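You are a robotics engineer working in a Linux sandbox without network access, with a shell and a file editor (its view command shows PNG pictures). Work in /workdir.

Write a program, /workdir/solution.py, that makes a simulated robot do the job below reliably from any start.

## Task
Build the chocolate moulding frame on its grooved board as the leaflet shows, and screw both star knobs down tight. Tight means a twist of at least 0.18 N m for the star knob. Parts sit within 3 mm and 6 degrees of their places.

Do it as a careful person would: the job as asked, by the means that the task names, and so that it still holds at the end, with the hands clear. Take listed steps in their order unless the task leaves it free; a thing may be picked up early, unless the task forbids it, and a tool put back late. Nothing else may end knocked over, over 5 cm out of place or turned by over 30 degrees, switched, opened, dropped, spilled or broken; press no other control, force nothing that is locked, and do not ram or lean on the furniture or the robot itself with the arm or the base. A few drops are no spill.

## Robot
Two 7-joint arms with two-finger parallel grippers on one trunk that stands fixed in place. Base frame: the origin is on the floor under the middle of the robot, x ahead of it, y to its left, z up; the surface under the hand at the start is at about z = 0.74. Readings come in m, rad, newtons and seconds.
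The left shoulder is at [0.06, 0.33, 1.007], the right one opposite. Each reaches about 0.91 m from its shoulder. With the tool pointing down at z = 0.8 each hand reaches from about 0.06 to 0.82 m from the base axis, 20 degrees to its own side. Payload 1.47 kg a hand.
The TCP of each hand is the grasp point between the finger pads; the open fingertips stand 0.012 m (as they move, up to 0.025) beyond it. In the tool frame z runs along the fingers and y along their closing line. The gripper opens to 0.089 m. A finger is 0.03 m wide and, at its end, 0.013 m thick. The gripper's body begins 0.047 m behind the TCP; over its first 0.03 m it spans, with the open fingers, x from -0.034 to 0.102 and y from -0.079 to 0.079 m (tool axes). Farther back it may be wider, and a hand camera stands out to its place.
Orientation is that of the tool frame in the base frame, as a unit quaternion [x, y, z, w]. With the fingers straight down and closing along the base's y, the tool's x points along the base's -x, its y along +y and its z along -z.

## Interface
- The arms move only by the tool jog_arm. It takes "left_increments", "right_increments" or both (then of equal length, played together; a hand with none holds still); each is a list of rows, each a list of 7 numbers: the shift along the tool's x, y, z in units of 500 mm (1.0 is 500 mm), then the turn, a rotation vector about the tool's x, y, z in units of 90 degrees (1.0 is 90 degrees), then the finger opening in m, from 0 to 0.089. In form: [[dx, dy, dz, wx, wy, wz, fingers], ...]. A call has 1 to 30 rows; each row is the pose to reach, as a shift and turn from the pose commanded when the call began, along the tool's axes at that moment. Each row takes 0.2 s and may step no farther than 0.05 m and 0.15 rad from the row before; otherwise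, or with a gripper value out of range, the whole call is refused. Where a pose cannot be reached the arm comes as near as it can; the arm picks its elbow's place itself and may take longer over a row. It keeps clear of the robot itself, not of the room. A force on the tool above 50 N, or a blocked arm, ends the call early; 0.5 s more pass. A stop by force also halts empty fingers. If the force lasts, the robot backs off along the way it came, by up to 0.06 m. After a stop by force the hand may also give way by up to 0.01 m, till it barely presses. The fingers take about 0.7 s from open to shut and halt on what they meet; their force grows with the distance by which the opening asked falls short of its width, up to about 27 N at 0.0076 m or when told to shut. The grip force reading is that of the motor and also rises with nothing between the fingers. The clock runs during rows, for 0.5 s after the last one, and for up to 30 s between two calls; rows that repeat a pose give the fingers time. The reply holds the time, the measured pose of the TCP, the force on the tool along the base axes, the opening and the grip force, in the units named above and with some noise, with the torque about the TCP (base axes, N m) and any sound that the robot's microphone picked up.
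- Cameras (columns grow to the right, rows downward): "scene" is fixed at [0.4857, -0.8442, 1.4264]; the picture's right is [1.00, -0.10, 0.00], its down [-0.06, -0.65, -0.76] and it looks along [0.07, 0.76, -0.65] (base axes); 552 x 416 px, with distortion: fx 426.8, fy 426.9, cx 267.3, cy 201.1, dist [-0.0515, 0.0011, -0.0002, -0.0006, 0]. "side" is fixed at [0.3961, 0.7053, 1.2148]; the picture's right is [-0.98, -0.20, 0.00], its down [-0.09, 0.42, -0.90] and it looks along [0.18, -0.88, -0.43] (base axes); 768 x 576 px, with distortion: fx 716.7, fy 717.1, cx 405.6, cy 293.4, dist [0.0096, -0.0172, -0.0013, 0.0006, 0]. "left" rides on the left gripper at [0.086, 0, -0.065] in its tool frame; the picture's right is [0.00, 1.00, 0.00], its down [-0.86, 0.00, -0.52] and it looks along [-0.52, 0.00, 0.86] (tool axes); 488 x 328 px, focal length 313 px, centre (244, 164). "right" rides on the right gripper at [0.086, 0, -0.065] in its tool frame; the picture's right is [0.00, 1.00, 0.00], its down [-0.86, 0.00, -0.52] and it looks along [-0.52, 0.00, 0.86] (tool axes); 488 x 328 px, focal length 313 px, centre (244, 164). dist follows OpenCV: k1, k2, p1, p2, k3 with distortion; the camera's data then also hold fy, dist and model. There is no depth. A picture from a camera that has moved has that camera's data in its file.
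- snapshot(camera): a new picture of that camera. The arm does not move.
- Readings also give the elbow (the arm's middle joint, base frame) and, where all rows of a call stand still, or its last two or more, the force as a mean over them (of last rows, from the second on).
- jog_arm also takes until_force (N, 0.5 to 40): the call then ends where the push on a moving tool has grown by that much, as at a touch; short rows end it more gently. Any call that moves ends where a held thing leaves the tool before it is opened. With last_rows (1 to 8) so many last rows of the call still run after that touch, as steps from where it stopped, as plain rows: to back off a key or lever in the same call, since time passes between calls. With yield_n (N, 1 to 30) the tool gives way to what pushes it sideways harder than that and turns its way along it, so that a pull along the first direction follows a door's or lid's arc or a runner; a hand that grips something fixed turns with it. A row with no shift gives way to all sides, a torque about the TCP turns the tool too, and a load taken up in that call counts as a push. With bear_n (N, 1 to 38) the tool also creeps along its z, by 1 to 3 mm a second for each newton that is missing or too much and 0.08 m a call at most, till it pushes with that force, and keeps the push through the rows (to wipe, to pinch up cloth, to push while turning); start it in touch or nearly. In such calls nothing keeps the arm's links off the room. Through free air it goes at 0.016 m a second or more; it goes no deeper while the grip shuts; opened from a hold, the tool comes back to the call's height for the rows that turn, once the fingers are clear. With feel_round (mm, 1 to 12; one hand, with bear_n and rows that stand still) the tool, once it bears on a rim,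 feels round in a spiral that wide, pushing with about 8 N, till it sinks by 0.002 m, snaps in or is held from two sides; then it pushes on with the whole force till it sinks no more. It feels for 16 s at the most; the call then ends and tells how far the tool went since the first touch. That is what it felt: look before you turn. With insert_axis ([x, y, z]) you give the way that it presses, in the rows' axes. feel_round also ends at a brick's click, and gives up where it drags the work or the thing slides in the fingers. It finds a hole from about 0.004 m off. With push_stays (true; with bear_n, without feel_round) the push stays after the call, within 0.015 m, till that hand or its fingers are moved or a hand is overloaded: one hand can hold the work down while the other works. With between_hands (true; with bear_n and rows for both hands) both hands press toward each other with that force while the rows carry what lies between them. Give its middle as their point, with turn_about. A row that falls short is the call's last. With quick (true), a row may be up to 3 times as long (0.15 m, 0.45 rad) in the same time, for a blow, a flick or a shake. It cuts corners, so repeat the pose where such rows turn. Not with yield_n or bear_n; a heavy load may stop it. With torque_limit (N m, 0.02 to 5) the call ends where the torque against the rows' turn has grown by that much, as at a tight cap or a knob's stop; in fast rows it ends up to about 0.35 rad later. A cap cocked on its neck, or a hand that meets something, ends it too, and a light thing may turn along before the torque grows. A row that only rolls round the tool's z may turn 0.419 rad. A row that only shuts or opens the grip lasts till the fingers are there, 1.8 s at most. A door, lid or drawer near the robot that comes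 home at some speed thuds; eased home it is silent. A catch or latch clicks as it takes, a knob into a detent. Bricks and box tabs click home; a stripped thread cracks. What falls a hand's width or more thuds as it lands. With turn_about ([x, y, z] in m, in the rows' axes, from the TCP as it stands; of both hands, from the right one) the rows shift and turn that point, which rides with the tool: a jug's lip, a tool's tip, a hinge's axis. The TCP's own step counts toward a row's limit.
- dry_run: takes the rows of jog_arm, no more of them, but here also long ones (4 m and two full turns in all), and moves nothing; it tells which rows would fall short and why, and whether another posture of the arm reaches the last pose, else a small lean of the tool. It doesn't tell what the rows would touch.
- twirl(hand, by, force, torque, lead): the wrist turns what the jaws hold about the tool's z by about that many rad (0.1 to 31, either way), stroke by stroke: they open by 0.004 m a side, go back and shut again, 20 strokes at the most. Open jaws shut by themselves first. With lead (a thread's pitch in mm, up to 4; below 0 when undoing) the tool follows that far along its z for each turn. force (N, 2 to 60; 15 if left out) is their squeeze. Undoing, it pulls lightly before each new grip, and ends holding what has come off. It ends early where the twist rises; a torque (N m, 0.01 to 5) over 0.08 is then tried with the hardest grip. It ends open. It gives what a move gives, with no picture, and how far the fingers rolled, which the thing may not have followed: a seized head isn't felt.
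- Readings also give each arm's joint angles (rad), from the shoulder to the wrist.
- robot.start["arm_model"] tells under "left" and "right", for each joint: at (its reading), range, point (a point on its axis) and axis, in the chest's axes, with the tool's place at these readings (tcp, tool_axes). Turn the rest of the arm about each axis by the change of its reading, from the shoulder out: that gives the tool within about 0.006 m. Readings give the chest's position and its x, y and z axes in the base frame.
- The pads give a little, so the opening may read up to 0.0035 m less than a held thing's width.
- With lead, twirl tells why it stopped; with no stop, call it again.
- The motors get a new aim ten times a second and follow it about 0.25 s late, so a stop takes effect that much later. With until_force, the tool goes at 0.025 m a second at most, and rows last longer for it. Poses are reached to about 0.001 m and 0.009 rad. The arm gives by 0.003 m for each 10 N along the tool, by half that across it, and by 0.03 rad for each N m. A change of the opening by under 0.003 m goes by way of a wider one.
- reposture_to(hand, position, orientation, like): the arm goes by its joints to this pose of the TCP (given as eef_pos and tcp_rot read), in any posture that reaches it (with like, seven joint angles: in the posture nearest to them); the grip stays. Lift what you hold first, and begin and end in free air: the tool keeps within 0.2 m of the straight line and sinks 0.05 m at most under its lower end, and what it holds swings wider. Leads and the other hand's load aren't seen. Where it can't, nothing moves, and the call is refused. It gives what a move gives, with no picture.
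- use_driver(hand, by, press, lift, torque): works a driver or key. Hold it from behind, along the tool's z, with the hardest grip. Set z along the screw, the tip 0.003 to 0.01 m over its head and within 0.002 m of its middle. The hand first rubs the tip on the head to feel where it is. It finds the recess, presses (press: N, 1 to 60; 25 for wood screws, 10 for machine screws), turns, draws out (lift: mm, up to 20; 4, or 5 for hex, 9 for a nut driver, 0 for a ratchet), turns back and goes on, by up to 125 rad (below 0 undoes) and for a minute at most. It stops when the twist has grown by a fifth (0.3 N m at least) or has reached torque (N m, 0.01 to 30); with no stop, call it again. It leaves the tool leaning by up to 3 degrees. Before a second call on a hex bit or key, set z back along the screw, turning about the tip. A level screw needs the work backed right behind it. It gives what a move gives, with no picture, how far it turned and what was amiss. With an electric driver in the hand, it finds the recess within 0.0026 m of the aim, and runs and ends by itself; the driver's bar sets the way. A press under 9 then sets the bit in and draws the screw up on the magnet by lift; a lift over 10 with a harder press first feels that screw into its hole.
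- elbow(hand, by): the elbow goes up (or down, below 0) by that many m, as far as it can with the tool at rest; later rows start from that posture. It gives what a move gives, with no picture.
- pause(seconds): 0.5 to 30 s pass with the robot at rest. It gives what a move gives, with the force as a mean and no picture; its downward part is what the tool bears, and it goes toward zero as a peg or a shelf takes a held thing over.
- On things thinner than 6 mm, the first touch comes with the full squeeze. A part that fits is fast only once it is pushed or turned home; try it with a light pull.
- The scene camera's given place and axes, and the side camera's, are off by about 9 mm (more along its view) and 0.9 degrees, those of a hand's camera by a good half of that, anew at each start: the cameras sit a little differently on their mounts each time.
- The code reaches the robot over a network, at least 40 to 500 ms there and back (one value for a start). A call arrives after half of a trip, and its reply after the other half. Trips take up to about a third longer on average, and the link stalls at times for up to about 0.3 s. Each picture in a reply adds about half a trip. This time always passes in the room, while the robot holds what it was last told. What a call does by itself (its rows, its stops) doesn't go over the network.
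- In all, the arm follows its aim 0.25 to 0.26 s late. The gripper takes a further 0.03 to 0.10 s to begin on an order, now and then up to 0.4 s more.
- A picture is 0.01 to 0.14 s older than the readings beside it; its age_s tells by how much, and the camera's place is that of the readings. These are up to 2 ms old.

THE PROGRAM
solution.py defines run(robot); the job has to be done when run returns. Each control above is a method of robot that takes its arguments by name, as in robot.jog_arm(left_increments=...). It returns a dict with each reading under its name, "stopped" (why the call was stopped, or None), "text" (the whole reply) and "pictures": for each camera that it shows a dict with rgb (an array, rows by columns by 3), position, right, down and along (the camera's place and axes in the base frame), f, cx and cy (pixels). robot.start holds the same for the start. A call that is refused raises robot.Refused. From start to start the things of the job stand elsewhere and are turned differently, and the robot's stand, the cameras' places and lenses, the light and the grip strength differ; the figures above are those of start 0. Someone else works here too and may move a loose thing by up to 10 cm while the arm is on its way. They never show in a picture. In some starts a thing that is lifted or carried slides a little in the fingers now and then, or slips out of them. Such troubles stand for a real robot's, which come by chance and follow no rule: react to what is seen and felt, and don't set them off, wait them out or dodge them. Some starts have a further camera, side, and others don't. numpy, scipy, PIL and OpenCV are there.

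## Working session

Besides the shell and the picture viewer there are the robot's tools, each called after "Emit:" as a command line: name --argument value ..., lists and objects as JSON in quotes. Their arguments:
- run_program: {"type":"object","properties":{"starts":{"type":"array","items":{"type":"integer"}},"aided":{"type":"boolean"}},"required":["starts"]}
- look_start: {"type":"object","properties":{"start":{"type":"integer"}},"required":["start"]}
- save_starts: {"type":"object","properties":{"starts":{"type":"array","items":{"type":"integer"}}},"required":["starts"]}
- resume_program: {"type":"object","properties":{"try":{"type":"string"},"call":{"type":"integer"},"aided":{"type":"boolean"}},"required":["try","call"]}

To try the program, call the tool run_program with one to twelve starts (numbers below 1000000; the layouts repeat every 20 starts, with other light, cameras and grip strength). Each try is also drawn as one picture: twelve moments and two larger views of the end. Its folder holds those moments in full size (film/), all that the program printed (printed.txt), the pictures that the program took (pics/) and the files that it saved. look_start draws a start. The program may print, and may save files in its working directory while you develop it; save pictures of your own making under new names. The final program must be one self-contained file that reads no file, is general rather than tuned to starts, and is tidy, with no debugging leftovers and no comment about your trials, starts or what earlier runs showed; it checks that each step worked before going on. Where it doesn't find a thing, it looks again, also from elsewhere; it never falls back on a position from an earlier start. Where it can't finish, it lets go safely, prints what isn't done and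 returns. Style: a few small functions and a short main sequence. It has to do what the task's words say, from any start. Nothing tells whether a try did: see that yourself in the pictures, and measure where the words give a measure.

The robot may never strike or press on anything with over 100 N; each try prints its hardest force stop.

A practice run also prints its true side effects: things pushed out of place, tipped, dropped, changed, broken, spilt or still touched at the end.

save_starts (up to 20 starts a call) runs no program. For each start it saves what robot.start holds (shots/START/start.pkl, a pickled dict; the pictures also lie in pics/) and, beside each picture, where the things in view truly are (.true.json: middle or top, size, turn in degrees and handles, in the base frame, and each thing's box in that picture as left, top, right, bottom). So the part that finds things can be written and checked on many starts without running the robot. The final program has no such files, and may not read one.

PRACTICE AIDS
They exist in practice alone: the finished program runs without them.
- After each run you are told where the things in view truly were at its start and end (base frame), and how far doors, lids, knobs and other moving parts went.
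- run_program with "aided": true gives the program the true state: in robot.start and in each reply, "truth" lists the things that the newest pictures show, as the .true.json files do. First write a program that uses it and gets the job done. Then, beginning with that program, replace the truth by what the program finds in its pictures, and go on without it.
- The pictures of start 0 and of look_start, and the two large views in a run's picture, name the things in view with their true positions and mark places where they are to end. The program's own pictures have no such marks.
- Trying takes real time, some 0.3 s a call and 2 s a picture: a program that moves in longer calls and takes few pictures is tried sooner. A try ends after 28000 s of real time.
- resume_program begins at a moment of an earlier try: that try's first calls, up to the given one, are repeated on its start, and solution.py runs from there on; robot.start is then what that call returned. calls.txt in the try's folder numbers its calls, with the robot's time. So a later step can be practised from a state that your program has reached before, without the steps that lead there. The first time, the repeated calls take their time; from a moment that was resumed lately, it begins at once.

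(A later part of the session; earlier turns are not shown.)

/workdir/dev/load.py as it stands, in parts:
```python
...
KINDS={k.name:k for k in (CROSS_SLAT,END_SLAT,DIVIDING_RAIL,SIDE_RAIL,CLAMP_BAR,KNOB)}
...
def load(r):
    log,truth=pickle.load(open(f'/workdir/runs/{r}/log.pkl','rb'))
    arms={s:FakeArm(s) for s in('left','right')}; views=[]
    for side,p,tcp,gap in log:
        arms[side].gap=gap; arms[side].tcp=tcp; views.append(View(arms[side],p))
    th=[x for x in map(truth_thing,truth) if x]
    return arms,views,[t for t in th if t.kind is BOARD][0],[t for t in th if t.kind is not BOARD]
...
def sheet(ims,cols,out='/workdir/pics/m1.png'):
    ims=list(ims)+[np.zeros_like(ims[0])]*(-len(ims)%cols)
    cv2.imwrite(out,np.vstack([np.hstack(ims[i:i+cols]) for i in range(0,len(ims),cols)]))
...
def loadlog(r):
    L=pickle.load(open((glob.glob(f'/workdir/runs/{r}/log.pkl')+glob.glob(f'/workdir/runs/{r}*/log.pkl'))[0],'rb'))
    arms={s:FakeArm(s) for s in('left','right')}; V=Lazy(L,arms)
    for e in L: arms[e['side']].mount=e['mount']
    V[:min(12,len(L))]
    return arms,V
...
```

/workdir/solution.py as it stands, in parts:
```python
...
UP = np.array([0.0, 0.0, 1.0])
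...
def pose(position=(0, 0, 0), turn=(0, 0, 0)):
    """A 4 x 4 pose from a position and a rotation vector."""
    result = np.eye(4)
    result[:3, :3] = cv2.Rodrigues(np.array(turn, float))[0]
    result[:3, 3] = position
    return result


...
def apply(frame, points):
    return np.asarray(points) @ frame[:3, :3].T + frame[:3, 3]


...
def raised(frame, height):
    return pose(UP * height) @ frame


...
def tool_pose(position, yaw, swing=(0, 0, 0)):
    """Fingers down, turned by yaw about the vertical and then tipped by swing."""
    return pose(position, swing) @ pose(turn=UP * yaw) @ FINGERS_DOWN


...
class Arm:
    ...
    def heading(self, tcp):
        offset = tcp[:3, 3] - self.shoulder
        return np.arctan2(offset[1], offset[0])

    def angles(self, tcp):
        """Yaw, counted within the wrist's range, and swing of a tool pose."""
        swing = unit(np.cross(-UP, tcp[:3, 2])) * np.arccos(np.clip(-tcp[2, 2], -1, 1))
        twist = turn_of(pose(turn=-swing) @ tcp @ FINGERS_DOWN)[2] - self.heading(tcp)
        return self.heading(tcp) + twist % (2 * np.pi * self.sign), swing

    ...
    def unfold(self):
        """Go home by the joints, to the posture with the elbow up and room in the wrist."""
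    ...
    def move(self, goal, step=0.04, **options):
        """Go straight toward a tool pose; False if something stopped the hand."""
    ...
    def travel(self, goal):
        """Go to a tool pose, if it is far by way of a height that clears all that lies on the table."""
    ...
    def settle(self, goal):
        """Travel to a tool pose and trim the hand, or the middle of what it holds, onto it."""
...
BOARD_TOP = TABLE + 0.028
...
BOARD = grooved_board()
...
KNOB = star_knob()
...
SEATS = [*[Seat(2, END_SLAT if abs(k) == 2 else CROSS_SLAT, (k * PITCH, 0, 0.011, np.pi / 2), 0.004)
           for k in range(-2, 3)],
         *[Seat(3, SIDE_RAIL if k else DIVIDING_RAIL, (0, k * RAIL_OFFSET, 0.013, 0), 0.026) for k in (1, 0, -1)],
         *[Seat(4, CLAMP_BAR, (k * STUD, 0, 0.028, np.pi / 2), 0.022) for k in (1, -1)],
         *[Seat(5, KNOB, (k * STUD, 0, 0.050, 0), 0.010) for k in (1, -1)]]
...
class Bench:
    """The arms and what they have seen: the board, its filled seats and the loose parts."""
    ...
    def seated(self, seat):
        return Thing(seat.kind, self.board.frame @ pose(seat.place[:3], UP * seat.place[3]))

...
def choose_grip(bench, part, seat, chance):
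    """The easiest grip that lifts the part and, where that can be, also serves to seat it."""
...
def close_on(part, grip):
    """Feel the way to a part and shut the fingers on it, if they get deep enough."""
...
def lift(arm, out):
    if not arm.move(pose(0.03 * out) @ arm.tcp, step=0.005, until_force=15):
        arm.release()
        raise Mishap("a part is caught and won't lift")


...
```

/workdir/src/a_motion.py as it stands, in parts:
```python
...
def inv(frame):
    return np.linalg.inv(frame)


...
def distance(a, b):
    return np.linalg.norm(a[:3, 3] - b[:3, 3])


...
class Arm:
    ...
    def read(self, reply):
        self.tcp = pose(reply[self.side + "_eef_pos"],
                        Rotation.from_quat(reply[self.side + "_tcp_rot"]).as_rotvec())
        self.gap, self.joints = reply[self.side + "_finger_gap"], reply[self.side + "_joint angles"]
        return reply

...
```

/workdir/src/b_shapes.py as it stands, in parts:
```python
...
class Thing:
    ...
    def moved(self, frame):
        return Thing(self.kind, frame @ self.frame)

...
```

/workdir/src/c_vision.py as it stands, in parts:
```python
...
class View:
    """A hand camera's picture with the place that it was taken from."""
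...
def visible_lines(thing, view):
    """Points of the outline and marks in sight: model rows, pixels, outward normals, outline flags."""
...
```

```bash
cd /workdir; for s in 3 17 19; do echo "=== $s"; grep -n "knob" runs/013_start$s/printed.txt | head -3; n=$(grep -n "inspect star knob" runs/013_start$s/printed.txt | head -1 | cut -d: -f1); tail -n +$n runs/013_start$s/printed.txt | cut -c1-230 | head -40; done
```

```text
=== 3
2:      side rail 0.91 [732 -19 758]; dividing rail 0.94 [ 714 -210  755]; side rail 0.84 [648 -27 759]; clamp bar 0.96 [ 512 -295  749]; cross slat 0.95 [711 251 754]; clamp bar 0.94 [ 469 -241  749]; end slat 0.90 [502 276 761]; cross slat 0.90 [498 316 761]; end slat 0.89 [509 196 761]; cross slat 0.87 [513 157 761]; star knob 0.97 [ 459 -350  753]; star knob 0.97 [ 633 -368  751]
69:      side rail 0.90 [363 -54 753]; side rail 0.87 [732 -19 758]; dividing rail 0.92 [ 713 -210  755]; clamp bar 0.96 [ 469 -241  749]; clamp bar 0.94 [ 512 -295  749]; star knob 0.97 [ 633 -367  750]; star knob 0.97 [ 459 -350  752]
87:      side rail 0.94 [361 -54 751]; dividing rail 0.97 [ 714 -210  755]; side rail 0.82 [732 -19 759]; clamp bar 0.92 [ 469 -241  750]; clamp bar 0.92 [ 512 -295  750]; star knob 0.97 [ 458 -351  752]; star knob 0.97 [ 633 -367  752]
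[1295s c586 p165] inspect star knob 0.93 err[ 0.6 -0.1  0.5] yaw0.3 tilt3.0/0.0
[1295s c586 p165]   grip right hold [-0.  0. 25.] pitch 0.00 lean 0.00 open 44
[1303s c590 p166]   hover 0.88 err[ 0.1 -0.4  0.4] yaw0.3 tilt3.0/0.0
[1310s c593 p166]   shut gap 31.3 off [0.3 0.2 0. ]
[1318s c597 p167]   in hand 0.89 0.89 moved [0. 0. 0.] pitch 0.0 err[ 0.2 -0.2 -0.1] yaw-0.5 tilt0.3/3.0
[1322s c599 p168]   in hand 0.76 0.91 moved [-6.3  0.   6.2] pitch -1.6 err[ 3.5  4.5 -6.4] yaw-0.5 tilt1.7/3.0
[1330s c603 p168]   inserted True part at [ 1.6 -1.4  4.9] [4.8]
[1330s c603 p168]   twirl 25 the grip shut on nothing ['fingers rolled: 0.0'] z 850.8
[1346s c604 p168] STOP the grip shut on nothing
the star knob didn't come tight; looking again
[1358s c608 p168]   unfold right [-0.55, 0.02, 0.3, 1.86, -0.0, 1.26, -0.99]
[1419s c639 p182]   board 0.7 err[ 0.1  0.  -0.6] yaw0.5 tilt0.0/0.0
[1419s c639 p182]   sits True 0.88 [-0.1 -1.   1. ] err[ 0.8 -0.6  0.3] yaw-0.1 tilt0.7/0.0 | seat err[ 0.9  0.4 -0.7] yaw-0.5 tilt0.0/0.0
[1432s c644 p184]   board 0.7 err[ 0.4 -0.1 -0.6] yaw0.4 tilt0.0/0.0
[1432s c644 p184]   sits True 0.86 [-0.8 -0.3  0. ] err[-0.5 -0.3 -0.6] yaw-0.2 tilt0.8/0.0 | seat err[ 0.3  0.1 -0.6] yaw-0.6 tilt0.0/0.0
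[1432s c644 p184] survey board 0.7 err[ 0.4 -0.1 -0.6] yaw0.4 tilt0.0/0.0 [array([2.1, 1. , 6. , 2.5, 6.4, 4.2]), array([  0.6,  -1.1, -11.5,  -3.6,  -3.2, -11.9])]
      star knob 0.97 [ 633 -367  752]; star knob 0.57 [ 684 -620  774]
[1451s c651 p186] inspect star knob 0.93 err[-0.  -0.7 -0.7] yaw0.3 tilt0.9/0.0
[1451s c651 p186]   grip right hold [-0.  0. 25.] pitch 0.00 lean 0.00 open 44
[1460s c655 p187]   hover 0.96 err[-0.1 -0.4 -0.9] yaw0.2 tilt0.9/0.0
[1468s c658 p187]   shut gap 30.7 off [1.  0.3 0.2]
[1476s c662 p188]   in hand 0.69 0.73 moved [0. 0. 0.] pitch 0.0 err[ 0.2 -0.5 -1. ] yaw0.4 tilt0.3/1.0
[1480s c664 p189]   in hand 0.86 0.86 moved [0. 0. 0.] pitch 0.0 err[ 0.2  0.4 -1. ] yaw-0.1 tilt0.2/1.0
[1486s c666 p189]   inserted True part at [-0.3 -0.4  7.2] [7.2]
[1486s c666 p189]   twirl 25 None ['fingers rolled: 18.675'] z 846.4
[1550s c667 p189]   twirl 25 None ['fingers rolled: 15.708'] z 844.2
[1613s c668 p189]   twirl 25 the twist at the wrist rose to the torque asked for ['fingers rolled: 4.084'] z 843.8
[1648s c669 p189] STOP the twist at the wrist rose to the torque asked for
[1664s c676 p191]   board 0.69 err[ 0.9 -1.  -0.6] yaw0.3 tilt0.0/0.0
[1664s c676 p191]   sits True 0.79 [-0.5  0.1 -0.5] err[ 0.2 -0.9 -1.1] yaw60.2 tilt0.3/0.0 | seat err[ 1.4 -0.6 -0.6] yaw11.3 tilt0.0/0.0
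the star knob is not where it was seen; looking again
[1742s c714 p207]   board 0.69 err[ 1.1 -1.6 -0.6] yaw0.3 tilt0.1/0.0
[1742s c714 p207]   sits True 0.8 [-0.8  0.2 -0.1] err[ 1.  -0.8 -1. ] yaw0.5 tilt0.7/0.0 | seat err[ 1.7 -1.1 -0.8] yaw11.3 tilt0.1/0.0
[1742s c714 p207] survey board 0.69 err[ 1.1 -1.6 -0.6] yaw0.3 tilt0.1/0.0 [array([2.1, 1. , 6. , 2.5, 6.4, 4.2]), array([  0.6,  -1.1, -11.5,  -3.6,  -3.2, -11.9])]
      star knob 0.61 [ 821 -604  789] LYING
the star knob is not where it was seen; looking again
[1820s c749 p221]   unfold right [0.28, 0.03, -0.54, 1.86, 0.02, 1.26, -1.01]
[1829s c752 p221]   unfold left [0.12, 0.02, -0.37, 1.86, 0.01, 1.26, -1.0]
[1836s c756 p223]   board 0.7 err[ 1.2 -1.4 -0.7] yaw0.4 tilt0.1/0.0
[1836s c756 p223]   sits True 0.77 [-0.6 -0.1  0. ] err[ 1.3 -0.8 -1. ] yaw0.1 tilt0.9/0.0 | seat err[ 1.8 -0.9 -1. ] yaw11.4 tilt0.1/0.0
=== 17
2:      side rail 0.89 [ 831 -157  761]; dividing rail 0.91 [ 791 -157  761]; side rail 0.81 [ 748 -158  761]; clamp bar 0.98 [ 612 -433  751]; clamp bar 0.95 [ 798 -516  751]; cross slat 0.88 [647  46 763]; cross slat 0.88 [653 126 763]; cross slat 0.87 [660 206 763]; end slat 0.87 [657 166 762]; end slat 0.82 [650  86 762]; star knob 0.97 [ 708 -345  753]; star knob 0.95 [ 553 -541  752]
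95:[714s c386 p92] inspect star knob 0.95 err[-0.4  0.2 -0.7] yaw-60.0 tilt0.5/0.0
108:[923s c423 p99] inspect star knob 0.93 err[ 0.3 -1.3 -0.4] yaw-0.1 tilt1.1/0.0
[714s c386 p92] inspect star knob 0.95 err[-0.4  0.2 -0.7] yaw-60.0 tilt0.5/0.0
[714s c386 p92]   grip right hold [-0. -0. 25.] pitch 0.00 lean 0.00 open 44
[722s c390 p93]   hover 0.96 err[-0.6  0.4 -0.6] yaw-59.9 tilt0.5/0.0
[733s c397 p93]   shut gap 30.7 off [ 1.1  0.6 -1.4]
[740s c401 p94]   in hand 0.91 0.91 moved [0. 0. 0.] pitch 0.0 err[-0.2  0.6 -0.4] yaw-60.7 tilt0.2/1.0
[744s c403 p95]   in hand 0.91 0.91 moved [0. 0. 0.] pitch 0.0 err[-0.1  0.3 -0.5] yaw-60.6 tilt0.2/1.0
[750s c407 p95]   inserted True part at [-0.7  0.6  5.5] [5.5]
[750s c407 p95]   twirl 25 None ['fingers rolled: 20.071'] z 846.8
[813s c408 p95]   twirl 25 None ['fingers rolled: 15.708'] z 844.5
[874s c409 p95]   twirl 25 the twist at the wrist rose to the torque asked for ['fingers rolled: 2.251'] z 844.2
[899s c410 p95] STOP the twist at the wrist rose to the torque asked for
[910s c416 p97]   board 0.7 err[0.2 0.8 0.6] yaw0.4 tilt0.1/0.0
[910s c416 p97]   sits True 0.81 [-0.6  0.  -0.6] err[0.1 0.9 0. ] yaw-59.5 tilt0.8/0.0 | seat err[0.7 0.8 0.6] yaw-53.6 tilt0.1/0.0
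[923s c423 p99] inspect star knob 0.93 err[ 0.3 -1.3 -0.4] yaw-0.1 tilt1.1/0.0
[923s c423 p99]   grip right hold [-0.  0. 25.] pitch 0.00 lean 0.00 open 44
[934s c427 p100]   hover 0.96 err[-0.1  0.2 -0.3] yaw-0.1 tilt1.1/0.0
[945s c434 p100]   shut gap 31.1 off [-0.4  1.3 -0.5]
[951s c438 p101]   in hand 0.91 0.91 moved [0. 0. 0.] pitch 0.0 err[-0.4  0.2 -0.5] yaw0.2 tilt0.2/1.0
[954s c440 p102]   in hand 0.88 0.88 moved [0. 0. 0.] pitch 0.0 err[-0.   0.3 -0.2] yaw-0.4 tilt0.2/1.0
[961s c445 p102]   inserted True part at [-0.3  0.7  7.1] [7.1]
[961s c445 p102]   twirl 25 the grip shut on nothing ['fingers rolled: 4.363'] z 854.9
[982s c446 p102] STOP the grip shut on nothing
the star knob didn't come tight; looking again
[1029s c478 p116]   board 0.7 err[-0.3 -0.1 -0.6] yaw-0.1 tilt0.2/0.0
[1029s c478 p116]   sits True 0.83 [-0.6  1.2 -0.7] err[-0.6  0.8 -1.2] yaw-60.1 tilt0.3/0.0 | seat err[ 0.1 -0.4 -0.4] yaw-54.1 tilt0.2/0.0
[1029s c478 p116] survey board 0.7 err[-0.3 -0.1 -0.6] yaw-0.1 tilt0.2/0.0 [array([-2.6, -1.7, -9.7, -2. , 14. , -0.3]), array([-2.4, -3.8,  0.7,  3.3, -2.6,  6. ])]
      star knob 0.86 [ 770 -492  754] LYING
[1044s c485 p118] inspect star knob 0.83 err[-0.   1.  -0.3] yaw32.9 tilt67.4/64.0
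[1050s c489 p119]   hover 0.96 err[ 0.3  1.  -0.1] yaw32.9 tilt67.4/64.0
[1062s c496 p119]   shut gap 35.4 off [-0.2  1.6  0. ]
[1064s c497 p119]   inserted False part at [-192.6 -204.6  -34.1] None
[1081s c503 p119]   put aside [ 576.9 -378.4  753.4]
[1092s c507 p119]   unfold right [-0.51, 0.02, 0.26, 1.86, -0.01, 1.25, -0.99]
[1104s c514 p121] inspect star knob 0.95 err[1.2 1.  1.3] yaw59.4 tilt18.3/0.0
[1104s c514 p121]   grip right hold [-0. -0. 25.] pitch 0.00 lean 0.00 open 44
[1118s c519 p122]   hover 0.96 err[ 1.1 -0.   1.3] yaw59.4 tilt18.3/0.0
[1127s c524 p122]   shut gap 31.3 off [-1.4 -0.3 -3.1]
[1132s c528 p123]   in hand 0.77 0.93 moved [-1.4  0.   0.4] pitch -11.8 err[ 1.  -0.6  0.5] yaw58.3 tilt11.8/18.0
[1132s c528 p123]   inserted False part at [-1.   0.4 74.2] None
[1146s c533 p123]   put aside [ 731.5 -314.4  753.5]
=== 19
2:      side rail 0.81 [ 682 -186  763]; clamp bar 0.98 [ 573 -411  752]; clamp bar 0.97 [ 587 -467  752]; side rail 0.72 [ 766 -184  762]; cross slat 0.92 [741  73 756]; end slat 0.90 [521 139 761]; dividing rail 0.75 [800 -16 761]; cross slat 0.88 [518  99 762]; end slat 0.87 [515  59 762]; cross slat 0.80 [512  18 763]; star knob 0.96 [ 547 -528  754]; star knob 0.95 [ 752 -435  752]
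97:[791s c402 p92] inspect star knob 0.91 err[ 0.5 -0.4 -0.3] yaw61.3 tilt2.8/0.0
102:the star knob slipped out of the fingers; looking again
[791s c402 p92] inspect star knob 0.91 err[ 0.5 -0.4 -0.3] yaw61.3 tilt2.8/0.0
[791s c402 p92]   grip right hold [-0. -0. 25.] pitch 0.00 lean 0.00 open 44
[800s c406 p93]   hover 0.92 err[-0.2 -0.3 -0.5] yaw61.2 tilt2.8/0.0
[808s c410 p93]   shut gap 31.0 off [ 0.  -0.9 -0.1]
[814s c413 p93] STOP stopped in row 8 (right hand): the held thing left the tool; the commanded pose is now the measured one
the star knob slipped out of the fingers; looking again
[870s c443 p105]   unfold right [0.25, 0.02, -0.51, 1.86, 0.02, 1.26, -1.0]
[876s c447 p107]   board 0.69 err[ 0.2 -1.4  0.5] yaw0.4 tilt0.1/0.0
[876s c447 p107]   sits True 0.88 [-0.4  1.5 -0.1] err[ 0.3 -0.3  0.2] yaw1.0 tilt0.2/0.0 | seat err[ 0.7 -1.8  0.3] yaw0.4 tilt0.1/0.0
[884s c452 p109]   board 0.7 err[-0.4  0.5  0.1] yaw0.2 tilt0.1/0.0
[884s c452 p109]   sits True 0.88 [-0.1 -1.6 -0.4] err[ 0.6  0.3 -0.4] yaw1.0 tilt0.2/0.0 | seat err[0.7 1.9 0. ] yaw0.2 tilt0.1/0.0
[884s c452 p109] survey board 0.7 err[-0.4  0.5  0.1] yaw0.2 tilt0.1/0.0 [array([ -1.4,   2.7,   8. ,  -5.7,   6. , -16.2]), array([-2. , -3.2,  4.1,  2.1,  6.8,  3. ])]
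      star knob 0.96 [ 719 -373  755]; star knob 0.95 [ 548 -527  756]
[904s c460 p111] inspect star knob 0.84 err[ 0.2  0.  -0.2] yaw-60.0 tilt1.9/0.0
[904s c460 p111]   grip right hold [-0.  0. 25.] pitch 0.00 lean 0.00 open 44
[914s c464 p112]   hover 0.96 err[ 0.8  0.1 -0.4] yaw-60.0 tilt1.9/0.0
the fingers didn't get hold of the star knob; looking again
[979s c505 p126]   board 0.7 err[ 0.1 -1.5 -0.1] yaw0.4 tilt0.0/0.0
[979s c505 p126]   sits True 0.86 [-0.4  1.5  0.1] err[ 0.2 -0.1 -0. ] yaw1.0 tilt0.4/0.0 | seat err[ 0.6 -1.6 -0.1] yaw0.4 tilt0.0/0.0
[992s c511 p127]   unfold right [0.03, 0.03, -0.28, 1.85, 0.01, 1.26, -1.0]
[995s c513 p128]   board 0.7 err[ 0.   0.5 -0. ] yaw0.3 tilt0.1/0.0
[995s c513 p128]   sits True 0.88 [ 0.  -1.4 -0.2] err[ 0.7 -0.  -0.3] yaw1.0 tilt0.4/0.0 | seat err[ 0.6  1.4 -0.1] yaw0.3 tilt0.1/0.0
[995s c513 p128] survey board 0.7 err[ 0.   0.5 -0. ] yaw0.3 tilt0.1/0.0 [array([ -1.4,   2.7,   8. ,  -5.7,   6. , -16.2]), array([-2. , -3.2,  4.1,  2.1,  6.8,  3. ])]
      star knob 0.97 [ 547 -529  752]; star knob 0.95 [ 697 -466  751]
[1015s c521 p130] inspect star knob 0.91 err[-0.3  0.1 -0. ] yaw-59.1 tilt1.0/0.0
[1015s c521 p130]   grip right hold [ 0.  0. 25.] pitch 0.00 lean 0.09 open 45
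[1024s c525 p131]   hover 0.96 err[-0.1 -0.1 -0.2] yaw-59.1 tilt1.0/0.0
[1031s c528 p131]   shut gap 31.7 off [ 0.5 -1.3  0.6]
[1039s c533 p132]   in hand 0.83 0.83 moved [0. 0. 0.] pitch 0.0 err[-0.4  0.5 -0.6] yaw-59.8 tilt0.2/5.0
[1043s c535 p133]   in hand 0.84 0.93 moved [-2.3  0.   1.1] pitch -0.6 err[ 2.5  0.4 -1. ] yaw-59.8 tilt0.8/5.0
[1047s c537 p133]   inserted True part at [0.7 1.1 7.9] [7.9]
[1047s c537 p133]   twirl 25 None ['fingers rolled: 18.5'] z 848.3
[1111s c538 p133]   twirl 25 None ['fingers rolled: 15.708'] z 845.0
[1173s c539 p133]   twirl 25 the twist at the wrist rose to the torque asked for ['fingers rolled: 5.952'] z 844.0
[1208s c540 p133] STOP the twist at the wrist rose to the torque asked for
[1220s c546 p135]   board 0.69 err[ 0.1 -1.4 -0. ] yaw0.5 tilt0.0/0.0
[1220s c546 p135]   sits True 0.8 [-0.4  0.2 -1.4] err[ 0.3  0.1 -1.6] yaw0.7 tilt0.4/0.0 | seat err[ 0.6 -0.1 -0.1] yaw9.5 tilt0.0/0.0
[1231s c549 p135]   unfold right [-0.09, 0.02, -0.16, 1.86, 0.0, 1.26, -1.0]
[1243s c556 p137] inspect star knob 0.88 err[-0.1  0.3 -0.4] yaw-59.7 tilt2.0/0.0
[1243s c556 p137]   grip right hold [-0. -0. 25.] pitch 0.00 lean 0.00 open 44
```

```bash
cd /workdir && n=$(grep -n "1146s c533" runs/013_start17/printed.txt | head -1 | cut -d: -f1); tail -n +$n runs/013_start17/printed.txt | cut -c1-200 | head -16; echo; n=$(grep -n "1243s c556" runs/013_start19/printed.txt | head -1 | cut -d: -f1); tail -n +$n runs/013_start19/printed.txt | cut -c1-200 | head -14; echo; grep -h "^44[0-9] \|^43[89] " runs/013_start17/moves.txt | cut -c1-260; echo; grep -h "^40[0-9] " runs/013_start17/moves.txt | cut -c1-260; ls runs/013_start17; sed -n 440,450p runs/013_start17/calls.txt | cut -c1-300
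```

```text
[1146s c533 p123]   put aside [ 731.5 -314.4  753.5]
[1159s c541 p125] inspect star knob 0.94 err[ 0.6 -0.6 -0. ] yaw59.5 tilt0.5/0.0
[1159s c541 p125]   grip right hold [ 0.  0. 25.] pitch 0.00 lean 0.00 open 44
[1168s c545 p126]   hover 0.96 err[ 0.7  0.3 -0.1] yaw59.5 tilt0.5/0.0
[1178s c552 p126]   shut gap 30.7 off [ 0.5 -0.  -0.1]
[1184s c556 p127]   in hand 0.76 0.88 moved [-4.   0.   3.2] pitch -0.2 err[ 4.3 -0.3 -3.1] yaw60.3 tilt0.4/0.0
[1188s c558 p128]   in hand 0.85 0.85 moved [0. 0. 0.] pitch -0.0 err[ 4.6  0.  -3.3] yaw59.8 tilt0.1/0.0
[1195s c563 p128]   inserted True part at [-0.2 -1.7  7.6] [7.6]
[1195s c563 p128]   twirl 25 the grip shut on nothing ['fingers rolled: 3.316'] z 849.9
[1216s c564 p128] STOP the grip shut on nothing
the star knob didn't come tight; looking again
[1243s c581 p134]   unfold left [-0.04, 0.03, -0.22, 1.86, 0.01, 1.26, -1.0]
[1268s c597 p140]   unfold right [-0.14, 0.02, -0.11, 1.86, 0.0, 1.26, -1.0]
[1280s c602 p141]   unfold right [-0.78, 0.02, 0.54, 1.86, -0.01, 1.25, -0.98]
[1284s c604 p142]   board 0.7 err[-0.1  0.8  0. ] yaw0.0 tilt0.2/0.0
[1284s c604 p142]   sits True 0.81 [-0.9  0.2 -0.7] err[-0.5  0.9 -0.7] yaw-60.2 tilt0.8/0.0 | seat err[ 0.4  0.8 -0. ] yaw-54.0 tilt0.2/0.0

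[1243s c556 p137] inspect star knob 0.88 err[-0.1  0.3 -0.4] yaw-59.7 tilt2.0/0.0
[1243s c556 p137]   grip right hold [-0. -0. 25.] pitch 0.00 lean 0.00 open 44
[1251s c560 p138]   hover 0.94 err[ 0.   0.8 -0.5] yaw-59.6 tilt2.0/0.0
[1259s c564 p138]   shut gap 30.6 off [ 1.7 -1.   0.3]
[1266s c569 p139]   in hand 0.83 0.86 moved [0. 0. 0.] pitch 0.0 err[-0.5  0.6 -0.6] yaw-59.7 tilt0.3/1.0
[1270s c571 p140]   in hand 0.83 0.86 moved [0. 0. 0.] pitch 0.0 err[-0.7  0.1 -0.4] yaw-59.7 tilt0.3/1.0
[1275s c573 p140]   inserted True part at [0.7 0.8 9.6] [9.6]
[1275s c573 p140]   twirl 25 the grip shut on nothing ['fingers rolled: 3.84'] z 848.0
[1296s c574 p140] STOP the grip shut on nothing
the star knob didn't come tight; looking again
[1327s c591 p146]   unfold left [0.13, 0.03, -0.38, 1.86, 0.01, 1.26, -1.0]
[1353s c608 p154]   board 0.69 err[ 0.1 -1.4  0.1] yaw0.4 tilt0.1/0.0
[1353s c608 p154]   sits True 0.79 [-0.4  0.2 -0.3] err[ 0.2  0.  -0.3] yaw0.9 tilt1.4/0.0 | seat err[ 0.6 -0.2 -0. ] yaw9.4 tilt0.1/0.0
[1353s c608 p154] survey board 0.69 err[ 0.1 -1.4  0.1] yaw0.4 tilt0.1/0.0 [array([ -1.4,   2.7,   8. ,  -5.7,   6. , -16.2]), array([-2. , -3.2,  4.1,  2.1,  6.8,  3. ])]

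439 r 3 insert/travel/go/move [ 563 -302  865] err 2.6 0.005 tw -1.62 st 0.441 [0.04, 0.23, 0.02, 2.06, -0.0, 0.85, -1.52] [1.0, -0.1, -0.6] gap 31.1 {'until_force': 8} 
441 r 2 carry/g/insert/settle [ 564 -300  864] err 1.5 0.002 tw -1.62 st 0.441 [0.04, 0.24, 0.02, 2.05, -0.0, 0.85, -1.52] [0.5, -0.3, -1.1] gap 31.1  
442 r 2 carry/g/insert/settle [ 565 -299  863] err 0.9 0.002 tw -1.62 st 0.441 [0.04, 0.24, 0.02, 2.05, -0.0, 0.84, -1.52] [-0.4, 0.7, -0.4] gap 31.1  
443 r 2 carry/g/insert/settle [ 564 -300  861] err 1.0 0.010 tw -1.63 st 0.439 [0.04, 0.24, 0.01, 2.06, -0.01, 0.83, -1.51] [0.5, -0.5, 0.2] gap 31.1  
444 r 2 carry/g/insert/settle [ 565 -300  861] err 0.6 0.006 tw -1.63 st 0.441 [0.04, 0.25, 0.02, 2.06, -0.0, 0.84, -1.51] [0.4, 0.2, 0.3] gap 31.1  
445 r 8 g/insert/lower_in/move [ 563 -300  851] err 10.1 0.006 tw -1.62 st 0.438 [0.04, 0.26, 0.02, 2.07, -0.01, 0.81, -1.51] [2.8, -0.5, -2.2] gap 31.1 {'until_force': 8} stopped in row 5 (right hand): the force on the tool changed by as muc
447 r 4 carry/screw_down/release/grip [ 557 -299  855] err 0.0 0.000 tw -2.85 st 0.433 [0.13, 0.24, -0.07, 2.09, 0.01, 0.81, -0.3] [0.0, 0.3, -0.1] gap 9.7  
448 r 7 carry/screw_down/release/move [ 558 -299  898] err 1.9 0.002 tw -2.85 st 0.445 [0.13, 0.17, -0.07, 2.04, 0.01, 0.93, -0.29] [-0.1, 0.5, 0.0] gap 9.7  
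449 r 6 use/travel/go/move [ 529 -449 1023] err 3.3 0.006 tw -2.15 st 0.484 [-0.06, 0.02, -0.2, 1.86, 0.01, 1.26, -0.99] [0.1, -0.1, 0.1] gap 9.7  

400 r 10 insert/travel/go/move [568 -36 919] err 4.8 0.002 tw -2.09 st 0.535 [0.5, 0.43, 0.03, 1.61, -0.02, 1.1, -1.04] [0.7, -0.1, 0.2] gap 30.7  
402 r 3 insert/travel/go/move [559 -34 866] err 4.5 0.001 tw -2.10 st 0.514 [0.5, 0.46, 0.04, 1.72, -0.02, 0.96, -1.03] [-1.2, 0.4, -0.4] gap 30.7 {'until_force': 8} 
404 r 2 settle/travel/go/move [563 -38 863] err 2.4 0.002 tw -2.09 st 0.516 [0.5, 0.47, 0.04, 1.71, -0.02, 0.95, -1.03] [-0.3, -0.3, -0.6] gap 30.7 {'until_force': 8} 
405 r 2 carry/g/insert/settle [562 -36 863] err 0.9 0.001 tw -2.09 st 0.516 [0.5, 0.47, 0.04, 1.71, -0.02, 0.95, -1.03] [0.4, -0.6, 0.0] gap 30.7  
406 r 2 carry/g/insert/settle [563 -36 862] err 0.6 0.001 tw -2.09 st 0.516 [0.5, 0.48, 0.04, 1.71, -0.02, 0.95, -1.03] [-0.1, 0.0, -0.3] gap 30.7  
407 r 8 g/insert/lower_in/move [563 -36 851] err 8.6 0.009 tw -2.09 st 0.514 [0.49, 0.49, 0.04, 1.72, -0.02, 0.93, -1.04] [-0.2, 0.2, 0.2] gap 30.7 {'until_force': 8} stopped in row 7 (right hand): the force on the tool changed by as muc
calls.txt
film
film.png
log.pkl
moves.txt
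pics
printed.txt
solution.py
440 954.5 s snapshot
441 955.8 s jog_arm
442 956.9 s jog_arm
443 958.0 s jog_arm
444 959.1 s jog_arm
445 960.8 s jog_arm
446 982.0 s twirl
447 983.8 s jog_arm
448 985.9 s jog_arm
449 987.8 s jog_arm
450 990.8 s jog_arm
```

```bash
cd /workdir && export OMP_NUM_THREADS=1 OPENBLAS_NUM_THREADS=1 && cat > dev/t12.py <<'E'
exec(open('/workdir/dev/load.py').read())
ims=[]
for r,calls in (('013_start3',(597,599)),('013_start17',(556,558)),('013_start19',(535,571))):
    arms,V=loadlog(r)
    for i,e in enumerate(V.L):
        if e['call'] in calls:
            v=V[i]; held=Thing(KINDS[e['held'][0]],e['held'][1]).moved(e['tcp'])
            full=View(v.arm,v.pic,1.0)
            im=cv2.resize(np.clip(full.rgb[...,::-1]*1.6,0,255).astype(np.uint8),None,fx=2,fy=2,interpolation=cv2.INTER_CUBIC)
            rows,px,n,o=visible_lines(held,full)
            for p in px: cv2.circle(im,tuple(np.round((p+0.5)*2-0.5).astype(int).tolist()),1,(0,255,0),-1)
            ims.append(im[250:620,290:690])
sheet(ims,3)
E
python3 dev/t12.py
cat > dev/t13.py <<'E'
exec(open('/workdir/dev/load.py').read())
for r in sorted(glob.glob('/workdir/runs/01[0-3]_*/log.pkl')):
    L=pickle.load(open(r,'rb')); prev=None
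    for e in L:
        if isinstance(e,dict) and e.get('held'):
            k=KINDS[e['held'][0]]; h=e['tcp']@e['held'][1]
            T=[t for t in map(truth_thing,e['truth']) if t and t.kind is k]
            if not T: continue
            t=min(T,key=lambda t:distance(t.frame,h))
            d=(inv(e['tcp'])@t.frame)[:3,3]-e['held'][1][:3,3]
            if 0.0025<np.linalg.norm(d)<0.03: print(r.split('/')[-2],e['call'],k.name,d*1000,'tilt',np.degrees(np.arccos(min(t.frame[2,2],1))).round(1),np.degrees(np.arccos(min(h[2,2],1))).round(1))
E
python3 dev/t13.py
```

```text
011_start4 75 end slat [-0.26  0.29  3.14] tilt 5.0 0.3
011_start4 338 dividing rail [ 0.31 -0.35  6.57] tilt 5.0 0.2
011_start4 344 dividing rail [-0.34  0.57  6.24] tilt 4.0 0.1
011_start6 323 side rail [-1.64 -0.18 12.64] tilt 6.0 0.4
011_start6 414 side rail [-2.06 -0.42 14.81] tilt 6.0 0.6
012_start1 120 cross slat [ 0.07  0.04 11.42] tilt 1.0 0.3
012_start10 58 end slat [ 1.47 -0.18 -2.5 ] tilt 1.0 0.1
012_start10 356 dividing rail [0.55 1.   6.26] tilt 4.0 0.3
012_start10 358 dividing rail [-0.04  0.34  4.97] tilt 2.0 0.3
012_start17 99 cross slat [ 2.09 -0.03 -2.95] tilt 2.0 0.4
012_start3 122 cross slat [-0.15  0.42 -4.29] tilt 1.0 0.3
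012_start3 301 clamp bar [ 2.02  1.75 -2.87] tilt 18.0 0.4
012_start5 517 side rail [ 1.47 -0.62 -1.97] tilt 1.0 0.5
013_start10 59 end slat [ 0.07 -0.    2.75] tilt 3.0 0.1
013_start10 434 side rail [ 1.82  0.56 -1.79] tilt 1.0 0.4
013_start10 436 side rail [ 2.11  0.35 -1.88] tilt 1.0 0.4
013_start17 558 star knob [ 4.65 -0.   -3.3 ] tilt 0.0 0.1
013_start19 231 side rail [0.21 0.13 6.24] tilt 5.0 0.5
013_start9 165 cross slat [ 0.4  -0.07 -3.75] tilt 1.0 0.2
```

View /workdir/pics/m1.png

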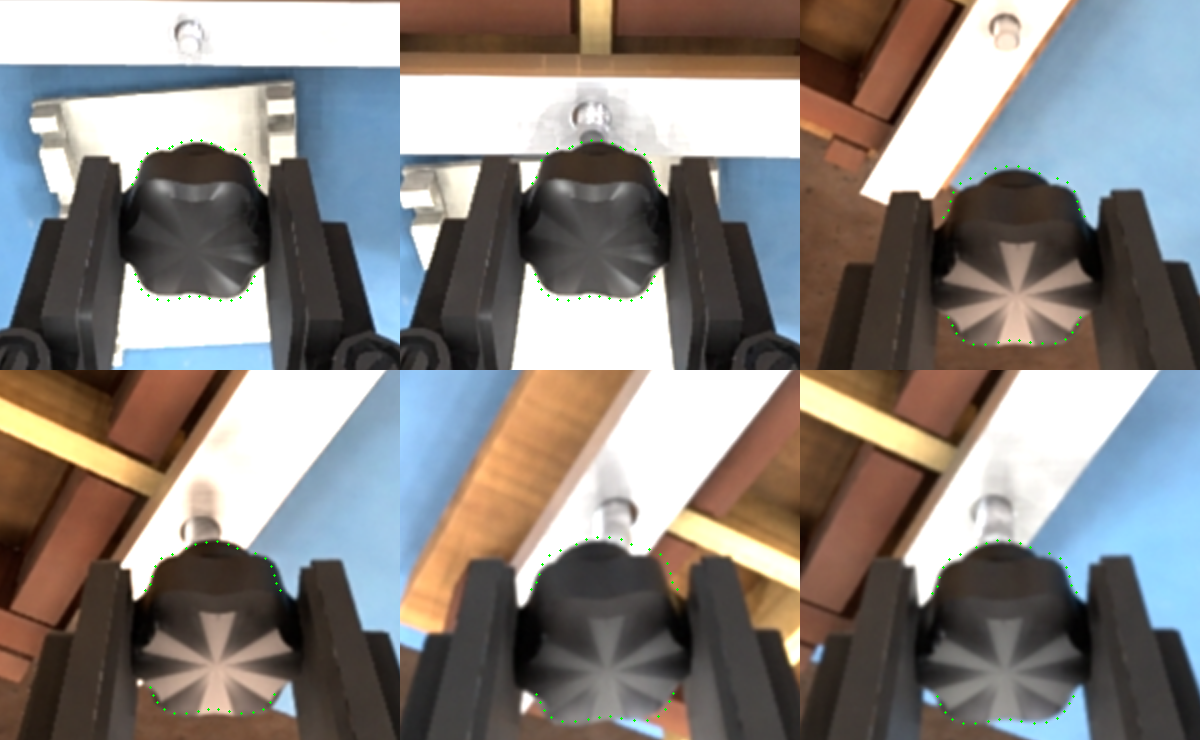

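```bash
cd /workdir && cat > dev/exp4.py <<'E'
def EXPERIMENT(robot):
    bench = Bench(robot)
    for arm in bench.arms: arm.unfold()
    def truth(arm):
        return robot.snapshot(camera=arm.side)['truth']
    def tt(t):
        if t['name'] == 'grooved board': return Thing(BOARD, pose([*t['centre'][:2], BOARD_TOP], UP*np.radians(t['yaw'])))
        return Thing(KNOB, pose(t['centre'], UP*np.radians(t['yaw'])))
    T = robot.start['truth']
    bench.board = tt([t for t in T if t['name'] == 'grooved board'][0])
    knobs = [tt(t) for t in T if t['name'] == 'star knob']
    seat = SEATS[-1]
    if bench.board.frame[1, 0] < 0: bench.board.frame = bench.board.frame @ BOARD.turns[1]
    knob = min(knobs, key=lambda k: distance(k.frame, bench.seated(seat).frame))
    grip = choose_grip(bench, knob, seat, lambda: 0); arm = grip.arm
    arm.opening = grip.opening
    arm.travel(raised(knob.frame @ grip.leant, 0.05))
    knob = min([tt(t) for t in truth(arm) if t['name'] == 'star knob'], key=lambda k: distance(k.frame, knob.frame))
    grip = choose_grip(bench, knob, seat, lambda: 0)
    arm.settle(raised(knob.frame @ grip.leant, 0.022)); close_on(knob, grip); lift(arm, UP)
    def state(tag, r=None):
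        T = truth(arm); k = min([t for t in T if t['name'] == 'star knob'], key=lambda t: np.linalg.norm(np.array(t['centre'])-arm.tcp[:3, 3]))
        b = [t for t in T if t['name'] == 'grooved board']
        if b:
            bench.board = tt(b[0])
            if bench.board.frame[1, 0] < 0: bench.board.frame = bench.board.frame @ BOARD.turns[1]
        s = bench.seated(seat).frame[:3, 3]
        print(tag, 'knob', (np.array(k['centre'])-s)*1000, 'tilt', k['tilt'], 'tcp', (apply(arm.tcp, UP*0.025)-s)*1000, 'tw %.2f' % (arm.angles(arm.tcp)[0]-arm.heading(arm.tcp)),
              *([r[arm.side+'_wrist_force'], 't', r['time'], (r['stopped'] or '')[:200]] if r else []))
    def jog(rows, **o):
        return arm.read(robot.jog_arm(**{arm.side+'_increments': rows}, **o))
    first = True
    for dx, dy in ((0, 0), (1.5, 0), (0, 2), (-2, -2), (0, -4), (3.5, 0)):
        print('--- offset', dx, dy)
        s = bench.seated(seat).frame[:3, 3]
        goal = tool_pose(s+UP*0.025+(dx/1000, dy/1000, 0), arm.heading(pose(s))+(-0.8 if arm.sign < 0 else 5.2))
        if first: arm.travel(raised(goal, 0.05)); state('over'); s = bench.seated(seat).frame[:3, 3]; goal[:3, 3] = s+UP*0.025+(dx/1000, dy/1000, 0)
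        arm.settle(raised(goal, 0.016)); state('hover')
        arm.move(raised(goal, -0.003), step=0.003, until_force=4); state('touch')
        r = jog([[0]*7]*3, bear_n=10, feel_round=4); state('felt', r)
        if first: print(r['text'])
        first = False
        r = jog([[0, 0, 0, 0, 0, 0.3*(k+1)/(np.pi/2), 0] for k in range(12)], bear_n=8); state('turned', r)
        r = jog([[0, 0, -0.002*(k+1)/0.5, 0, 0, 0, 0] for k in range(5)], until_force=12); state('pulled', r)
        if r['stopped']:
            r = jog([[0, 0, 0, 0, 0, -0.3*(k+1)/(np.pi/2), 0] for k in range(13)]); state('undone', r)
            r = jog([[0, 0, -0.002*(k+1)/0.5, 0, 0, 0, 0] for k in range(5)], until_force=12); state('pulled', r)
            if r['stopped']: return
E
cat src/*.py dev/log.py dev/exp4.py > solution.py
```

```text
(no output)
```

Emit:
run_program --starts '[17,3]' --aided true

```text
start 17: the program ran to its end; ended at 135 s after 62 calls; force stops 0; side effects: choc knob is still touched; picture: runs/014_start17/film.png
truly, at the start (base frame, m): grooved board middle [0.564, -0.168, 0.778], turned -90.0 degrees; end slat middle [0.657, 0.166, 0.762], turned -5.0 degrees; cross slat middle [0.646, 0.046, 0.762], turned -5.0 degrees; cross slat middle [0.66, 0.206, 0.762], turned -5.0 degrees; cross slat middle [0.653, 0.126, 0.762], turned -5.0 degrees; end slat middle [0.65, 0.086, 0.762], turned -5.0 degrees; side rail middle [0.748, -0.158, 0.76], turned -89.0 degrees; dividing rail middle [0.79, -0.157, 0.76], turned -89.0 degrees; side rail middle [0.832, -0.156, 0.76], turned -89.0 degrees; clamp bar middle [0.612, -0.433, 0.75], turned 98.0 degrees; clamp bar middle [0.799, -0.516, 0.75], turned 95.0 degrees; star knob middle [0.708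, -0.345, 0.752], turned 60.0 degrees; star knob middle [0.553, -0.541, 0.752], turned -167.0 degrees; cross slat holder middle [0.653, 0.126, 0.748], turned -95.0 degrees; grinding disc middle [0.547, -0.625, 0.754], turned -90.0 degrees
truly, at the end (base frame, m): grooved board middle [0.555, -0.182, 0.778], turned -94.0 degrees; end slat middle [0.657, 0.166, 0.762], turned -5.0 degrees; cross slat middle [0.646, 0.046, 0.762], turned -5.0 degrees; cross slat middle [0.66, 0.206, 0.762], turned -5.0 degrees; cross slat middle [0.653, 0.126, 0.762], turned -5.0 degrees; end slat middle [0.65, 0.086, 0.762], turned -5.0 degrees; side rail middle [0.748, -0.158, 0.76], turned -89.0 degrees; dividing rail middle [0.79, -0.157, 0.76], turned -89.0 degrees; side rail middle [0.832, -0.156, 0.76], turned -89.0 degrees; clamp bar middle [0.612, -0.433, 0.75], turned 98.0 degrees; clamp bar middle [0.799, -0.516, 0.75], turned 95.0 degrees; star knob middle [0.544, -0.304, 0.828], turned -42.0 degrees; star knob middle [0.553, -0.541, 0.752], turned -167.0 degrees; long rail holder middle [0.79, -0.157, 0.748], turned 1.0 degrees; grinding disc middle [0.547, -0.625, 0.754], turned -90.0 degrees; splash hood middle [0.697, -0.625, 0.768], turned -90.0 degrees
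[-0.9  2.  13.7] tw -0.81
felt knob [0.6 0.4 7. ] tilt 0 tcp [-1.   2.3 12.1] tw -0.80 [7.4, -8.4, 8.0] t 118.5 
turned knob [0.9 0.3 7. ] tilt 0 tcp [ 1.2 -1.2 10.3] tw -4.40 [1.4, -10.9, 9.7] t 122.0 
pulled knob [0.2 0.2 7. ] tilt 0 tcp [ 1.3 -1.8 10.4] tw -4.40 [-0.5, -3.4, -5.2] t 124.1 
--- offset -2 -2
Traceback (most recent call last):
  File "solution.py", line 1290, in run
    try: (EXPERIMENT if 'EXPERIMENT' in G else _run)(R())
         ~~~~~~~~~~~~~~~~~~~~~~~~~~~~~~~~~~~~~~~~~~~^^^^^
  File "solution.py", line 1332, in EXPERIMENT
    arm.settle(raised(goal, 0.016)); state('hover')
    ~~~~~~~~~~^^^^^^^^^^^^^^^^^^^^^
  File "solution.py", line 182, in settle
    self.travel(goal)
    ~~~~~~~~~~~^^^^^^
  File "solution.py", line 178, in travel
    self.go(goal)
    ~~~~~~~^^^^^^
  File "solution.py", line 165, in go
    raise Mishap(f"the {self.side} hand met something on its way")
<run_path>.Mishap: the right hand met something on its way
[135s c45 p0] end, real 185 cpu 2

start 3: the program ran to its end; ended at 70 s after 29 calls; force stops 0; side effects: choc knob is still touched; picture: runs/014_start3/film.png
truly, at the start (base frame, m): grooved board middle [0.497, -0.054, 0.778], turned -91.0 degrees; end slat middle [0.501, 0.275, 0.762], turned 5.0 degrees; cross slat middle [0.513, 0.156, 0.762], turned 5.0 degrees; cross slat middle [0.498, 0.315, 0.762], turned 5.0 degrees; cross slat middle [0.711, 0.25, 0.755], turned -78.0 degrees; end slat middle [0.509, 0.196, 0.762], turned 5.0 degrees; side rail middle [0.648, -0.028, 0.76], turned -85.0 degrees; dividing rail middle [0.714, -0.211, 0.755], turned 90.0 degrees; side rail middle [0.732, -0.02, 0.76], turned -85.0 degrees; clamp bar middle [0.469, -0.242, 0.75], turned -90.0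 degrees; clamp bar middle [0.511, -0.296, 0.75], turned -91.0 degrees; star knob middle [0.458, -0.351, 0.752], turned 50.0 degrees; star knob middle [0.632, -0.368, 0.752], turned -21.0 degrees; cross slat holder middle [0.505, 0.236, 0.748], turned -85.0 degrees; grinding disc middle [0.447, -0.475, 0.754], turned -90.0 degrees
truly, at the end (base frame, m): grooved board middle [0.496, -0.063, 0.778], turned -91.0 degrees; end slat middle [0.501, 0.275, 0.762], turned 5.0 degrees; cross slat middle [0.513, 0.156, 0.762], turned 5.0 degrees; cross slat middle [0.498, 0.315, 0.762], turned 5.0 degrees; cross slat middle [0.711, 0.25, 0.755], turned -78.0 degrees; end slat middle [0.509, 0.196, 0.762], turned 5.0 degrees; side rail middle [0.648, -0.028, 0.76], turned -85.0 degrees; dividing rail middle [0.714, -0.211, 0.755], turned 90.0 degrees; side rail middle [0.732, -0.02, 0.76], turned -85.0 degrees; clamp bar middle [0.469, -0.242, 0.75], turned -90.0 degrees; clamp bar middle [0.511, -0.296, 0.75], turned -91.0 degrees; star knob middle [0.495, -0.191, 0.839], turned -88.0 degrees; star knob middle [0.632, -0.368, 0.752], turned -21.0 degrees; long rail holder middle [0.69, -0.024, 0.748], turned 5.0 degrees; grinding disc middle [0.447, -0.475, 0.754], turned -90.0 degrees; splash hood middle [0.597, -0.475, 0.768], turned -90.0 degrees
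ed in row 3 (right hand): it sank and bears again, or is held from two sides; the commanded pose is now the measured one
turned knob [0.6 0.4 7. ] tilt 0 tcp [0.  0.6 7.1] tw -4.41 [-5.2, -1.0, 9.1] t 54.4 
pulled knob [ 0.6  1.4 10. ] tilt 1 tcp [0.6 2.  9.6] tw -4.40 [-1.0, 3.0, -8.1] t 57.2 
--- offset 1.5 0
Traceback (most recent call last):
  File "solution.py", line 1290, in run
    try: (EXPERIMENT if 'EXPERIMENT' in G else _run)(R())
         ~~~~~~~~~~~~~~~~~~~~~~~~~~~~~~~~~~~~~~~~~~~^^^^^
  File "solution.py", line 1332, in EXPERIMENT
    arm.settle(raised(goal, 0.016)); state('hover')
    ~~~~~~~~~~^^^^^^^^^^^^^^^^^^^^^
  File "solution.py", line 182, in settle
    self.travel(goal)
    ~~~~~~~~~~~^^^^^^
  File "solution.py", line 178, in travel
    self.go(goal)
    ~~~~~~~^^^^^^
  File "solution.py", line 165, in go
    raise Mishap(f"the {self.side} hand met something on its way")
<run_path>.Mishap: the right hand met something on its way
[70s c22 p0] end, real 88 cpu 1
```

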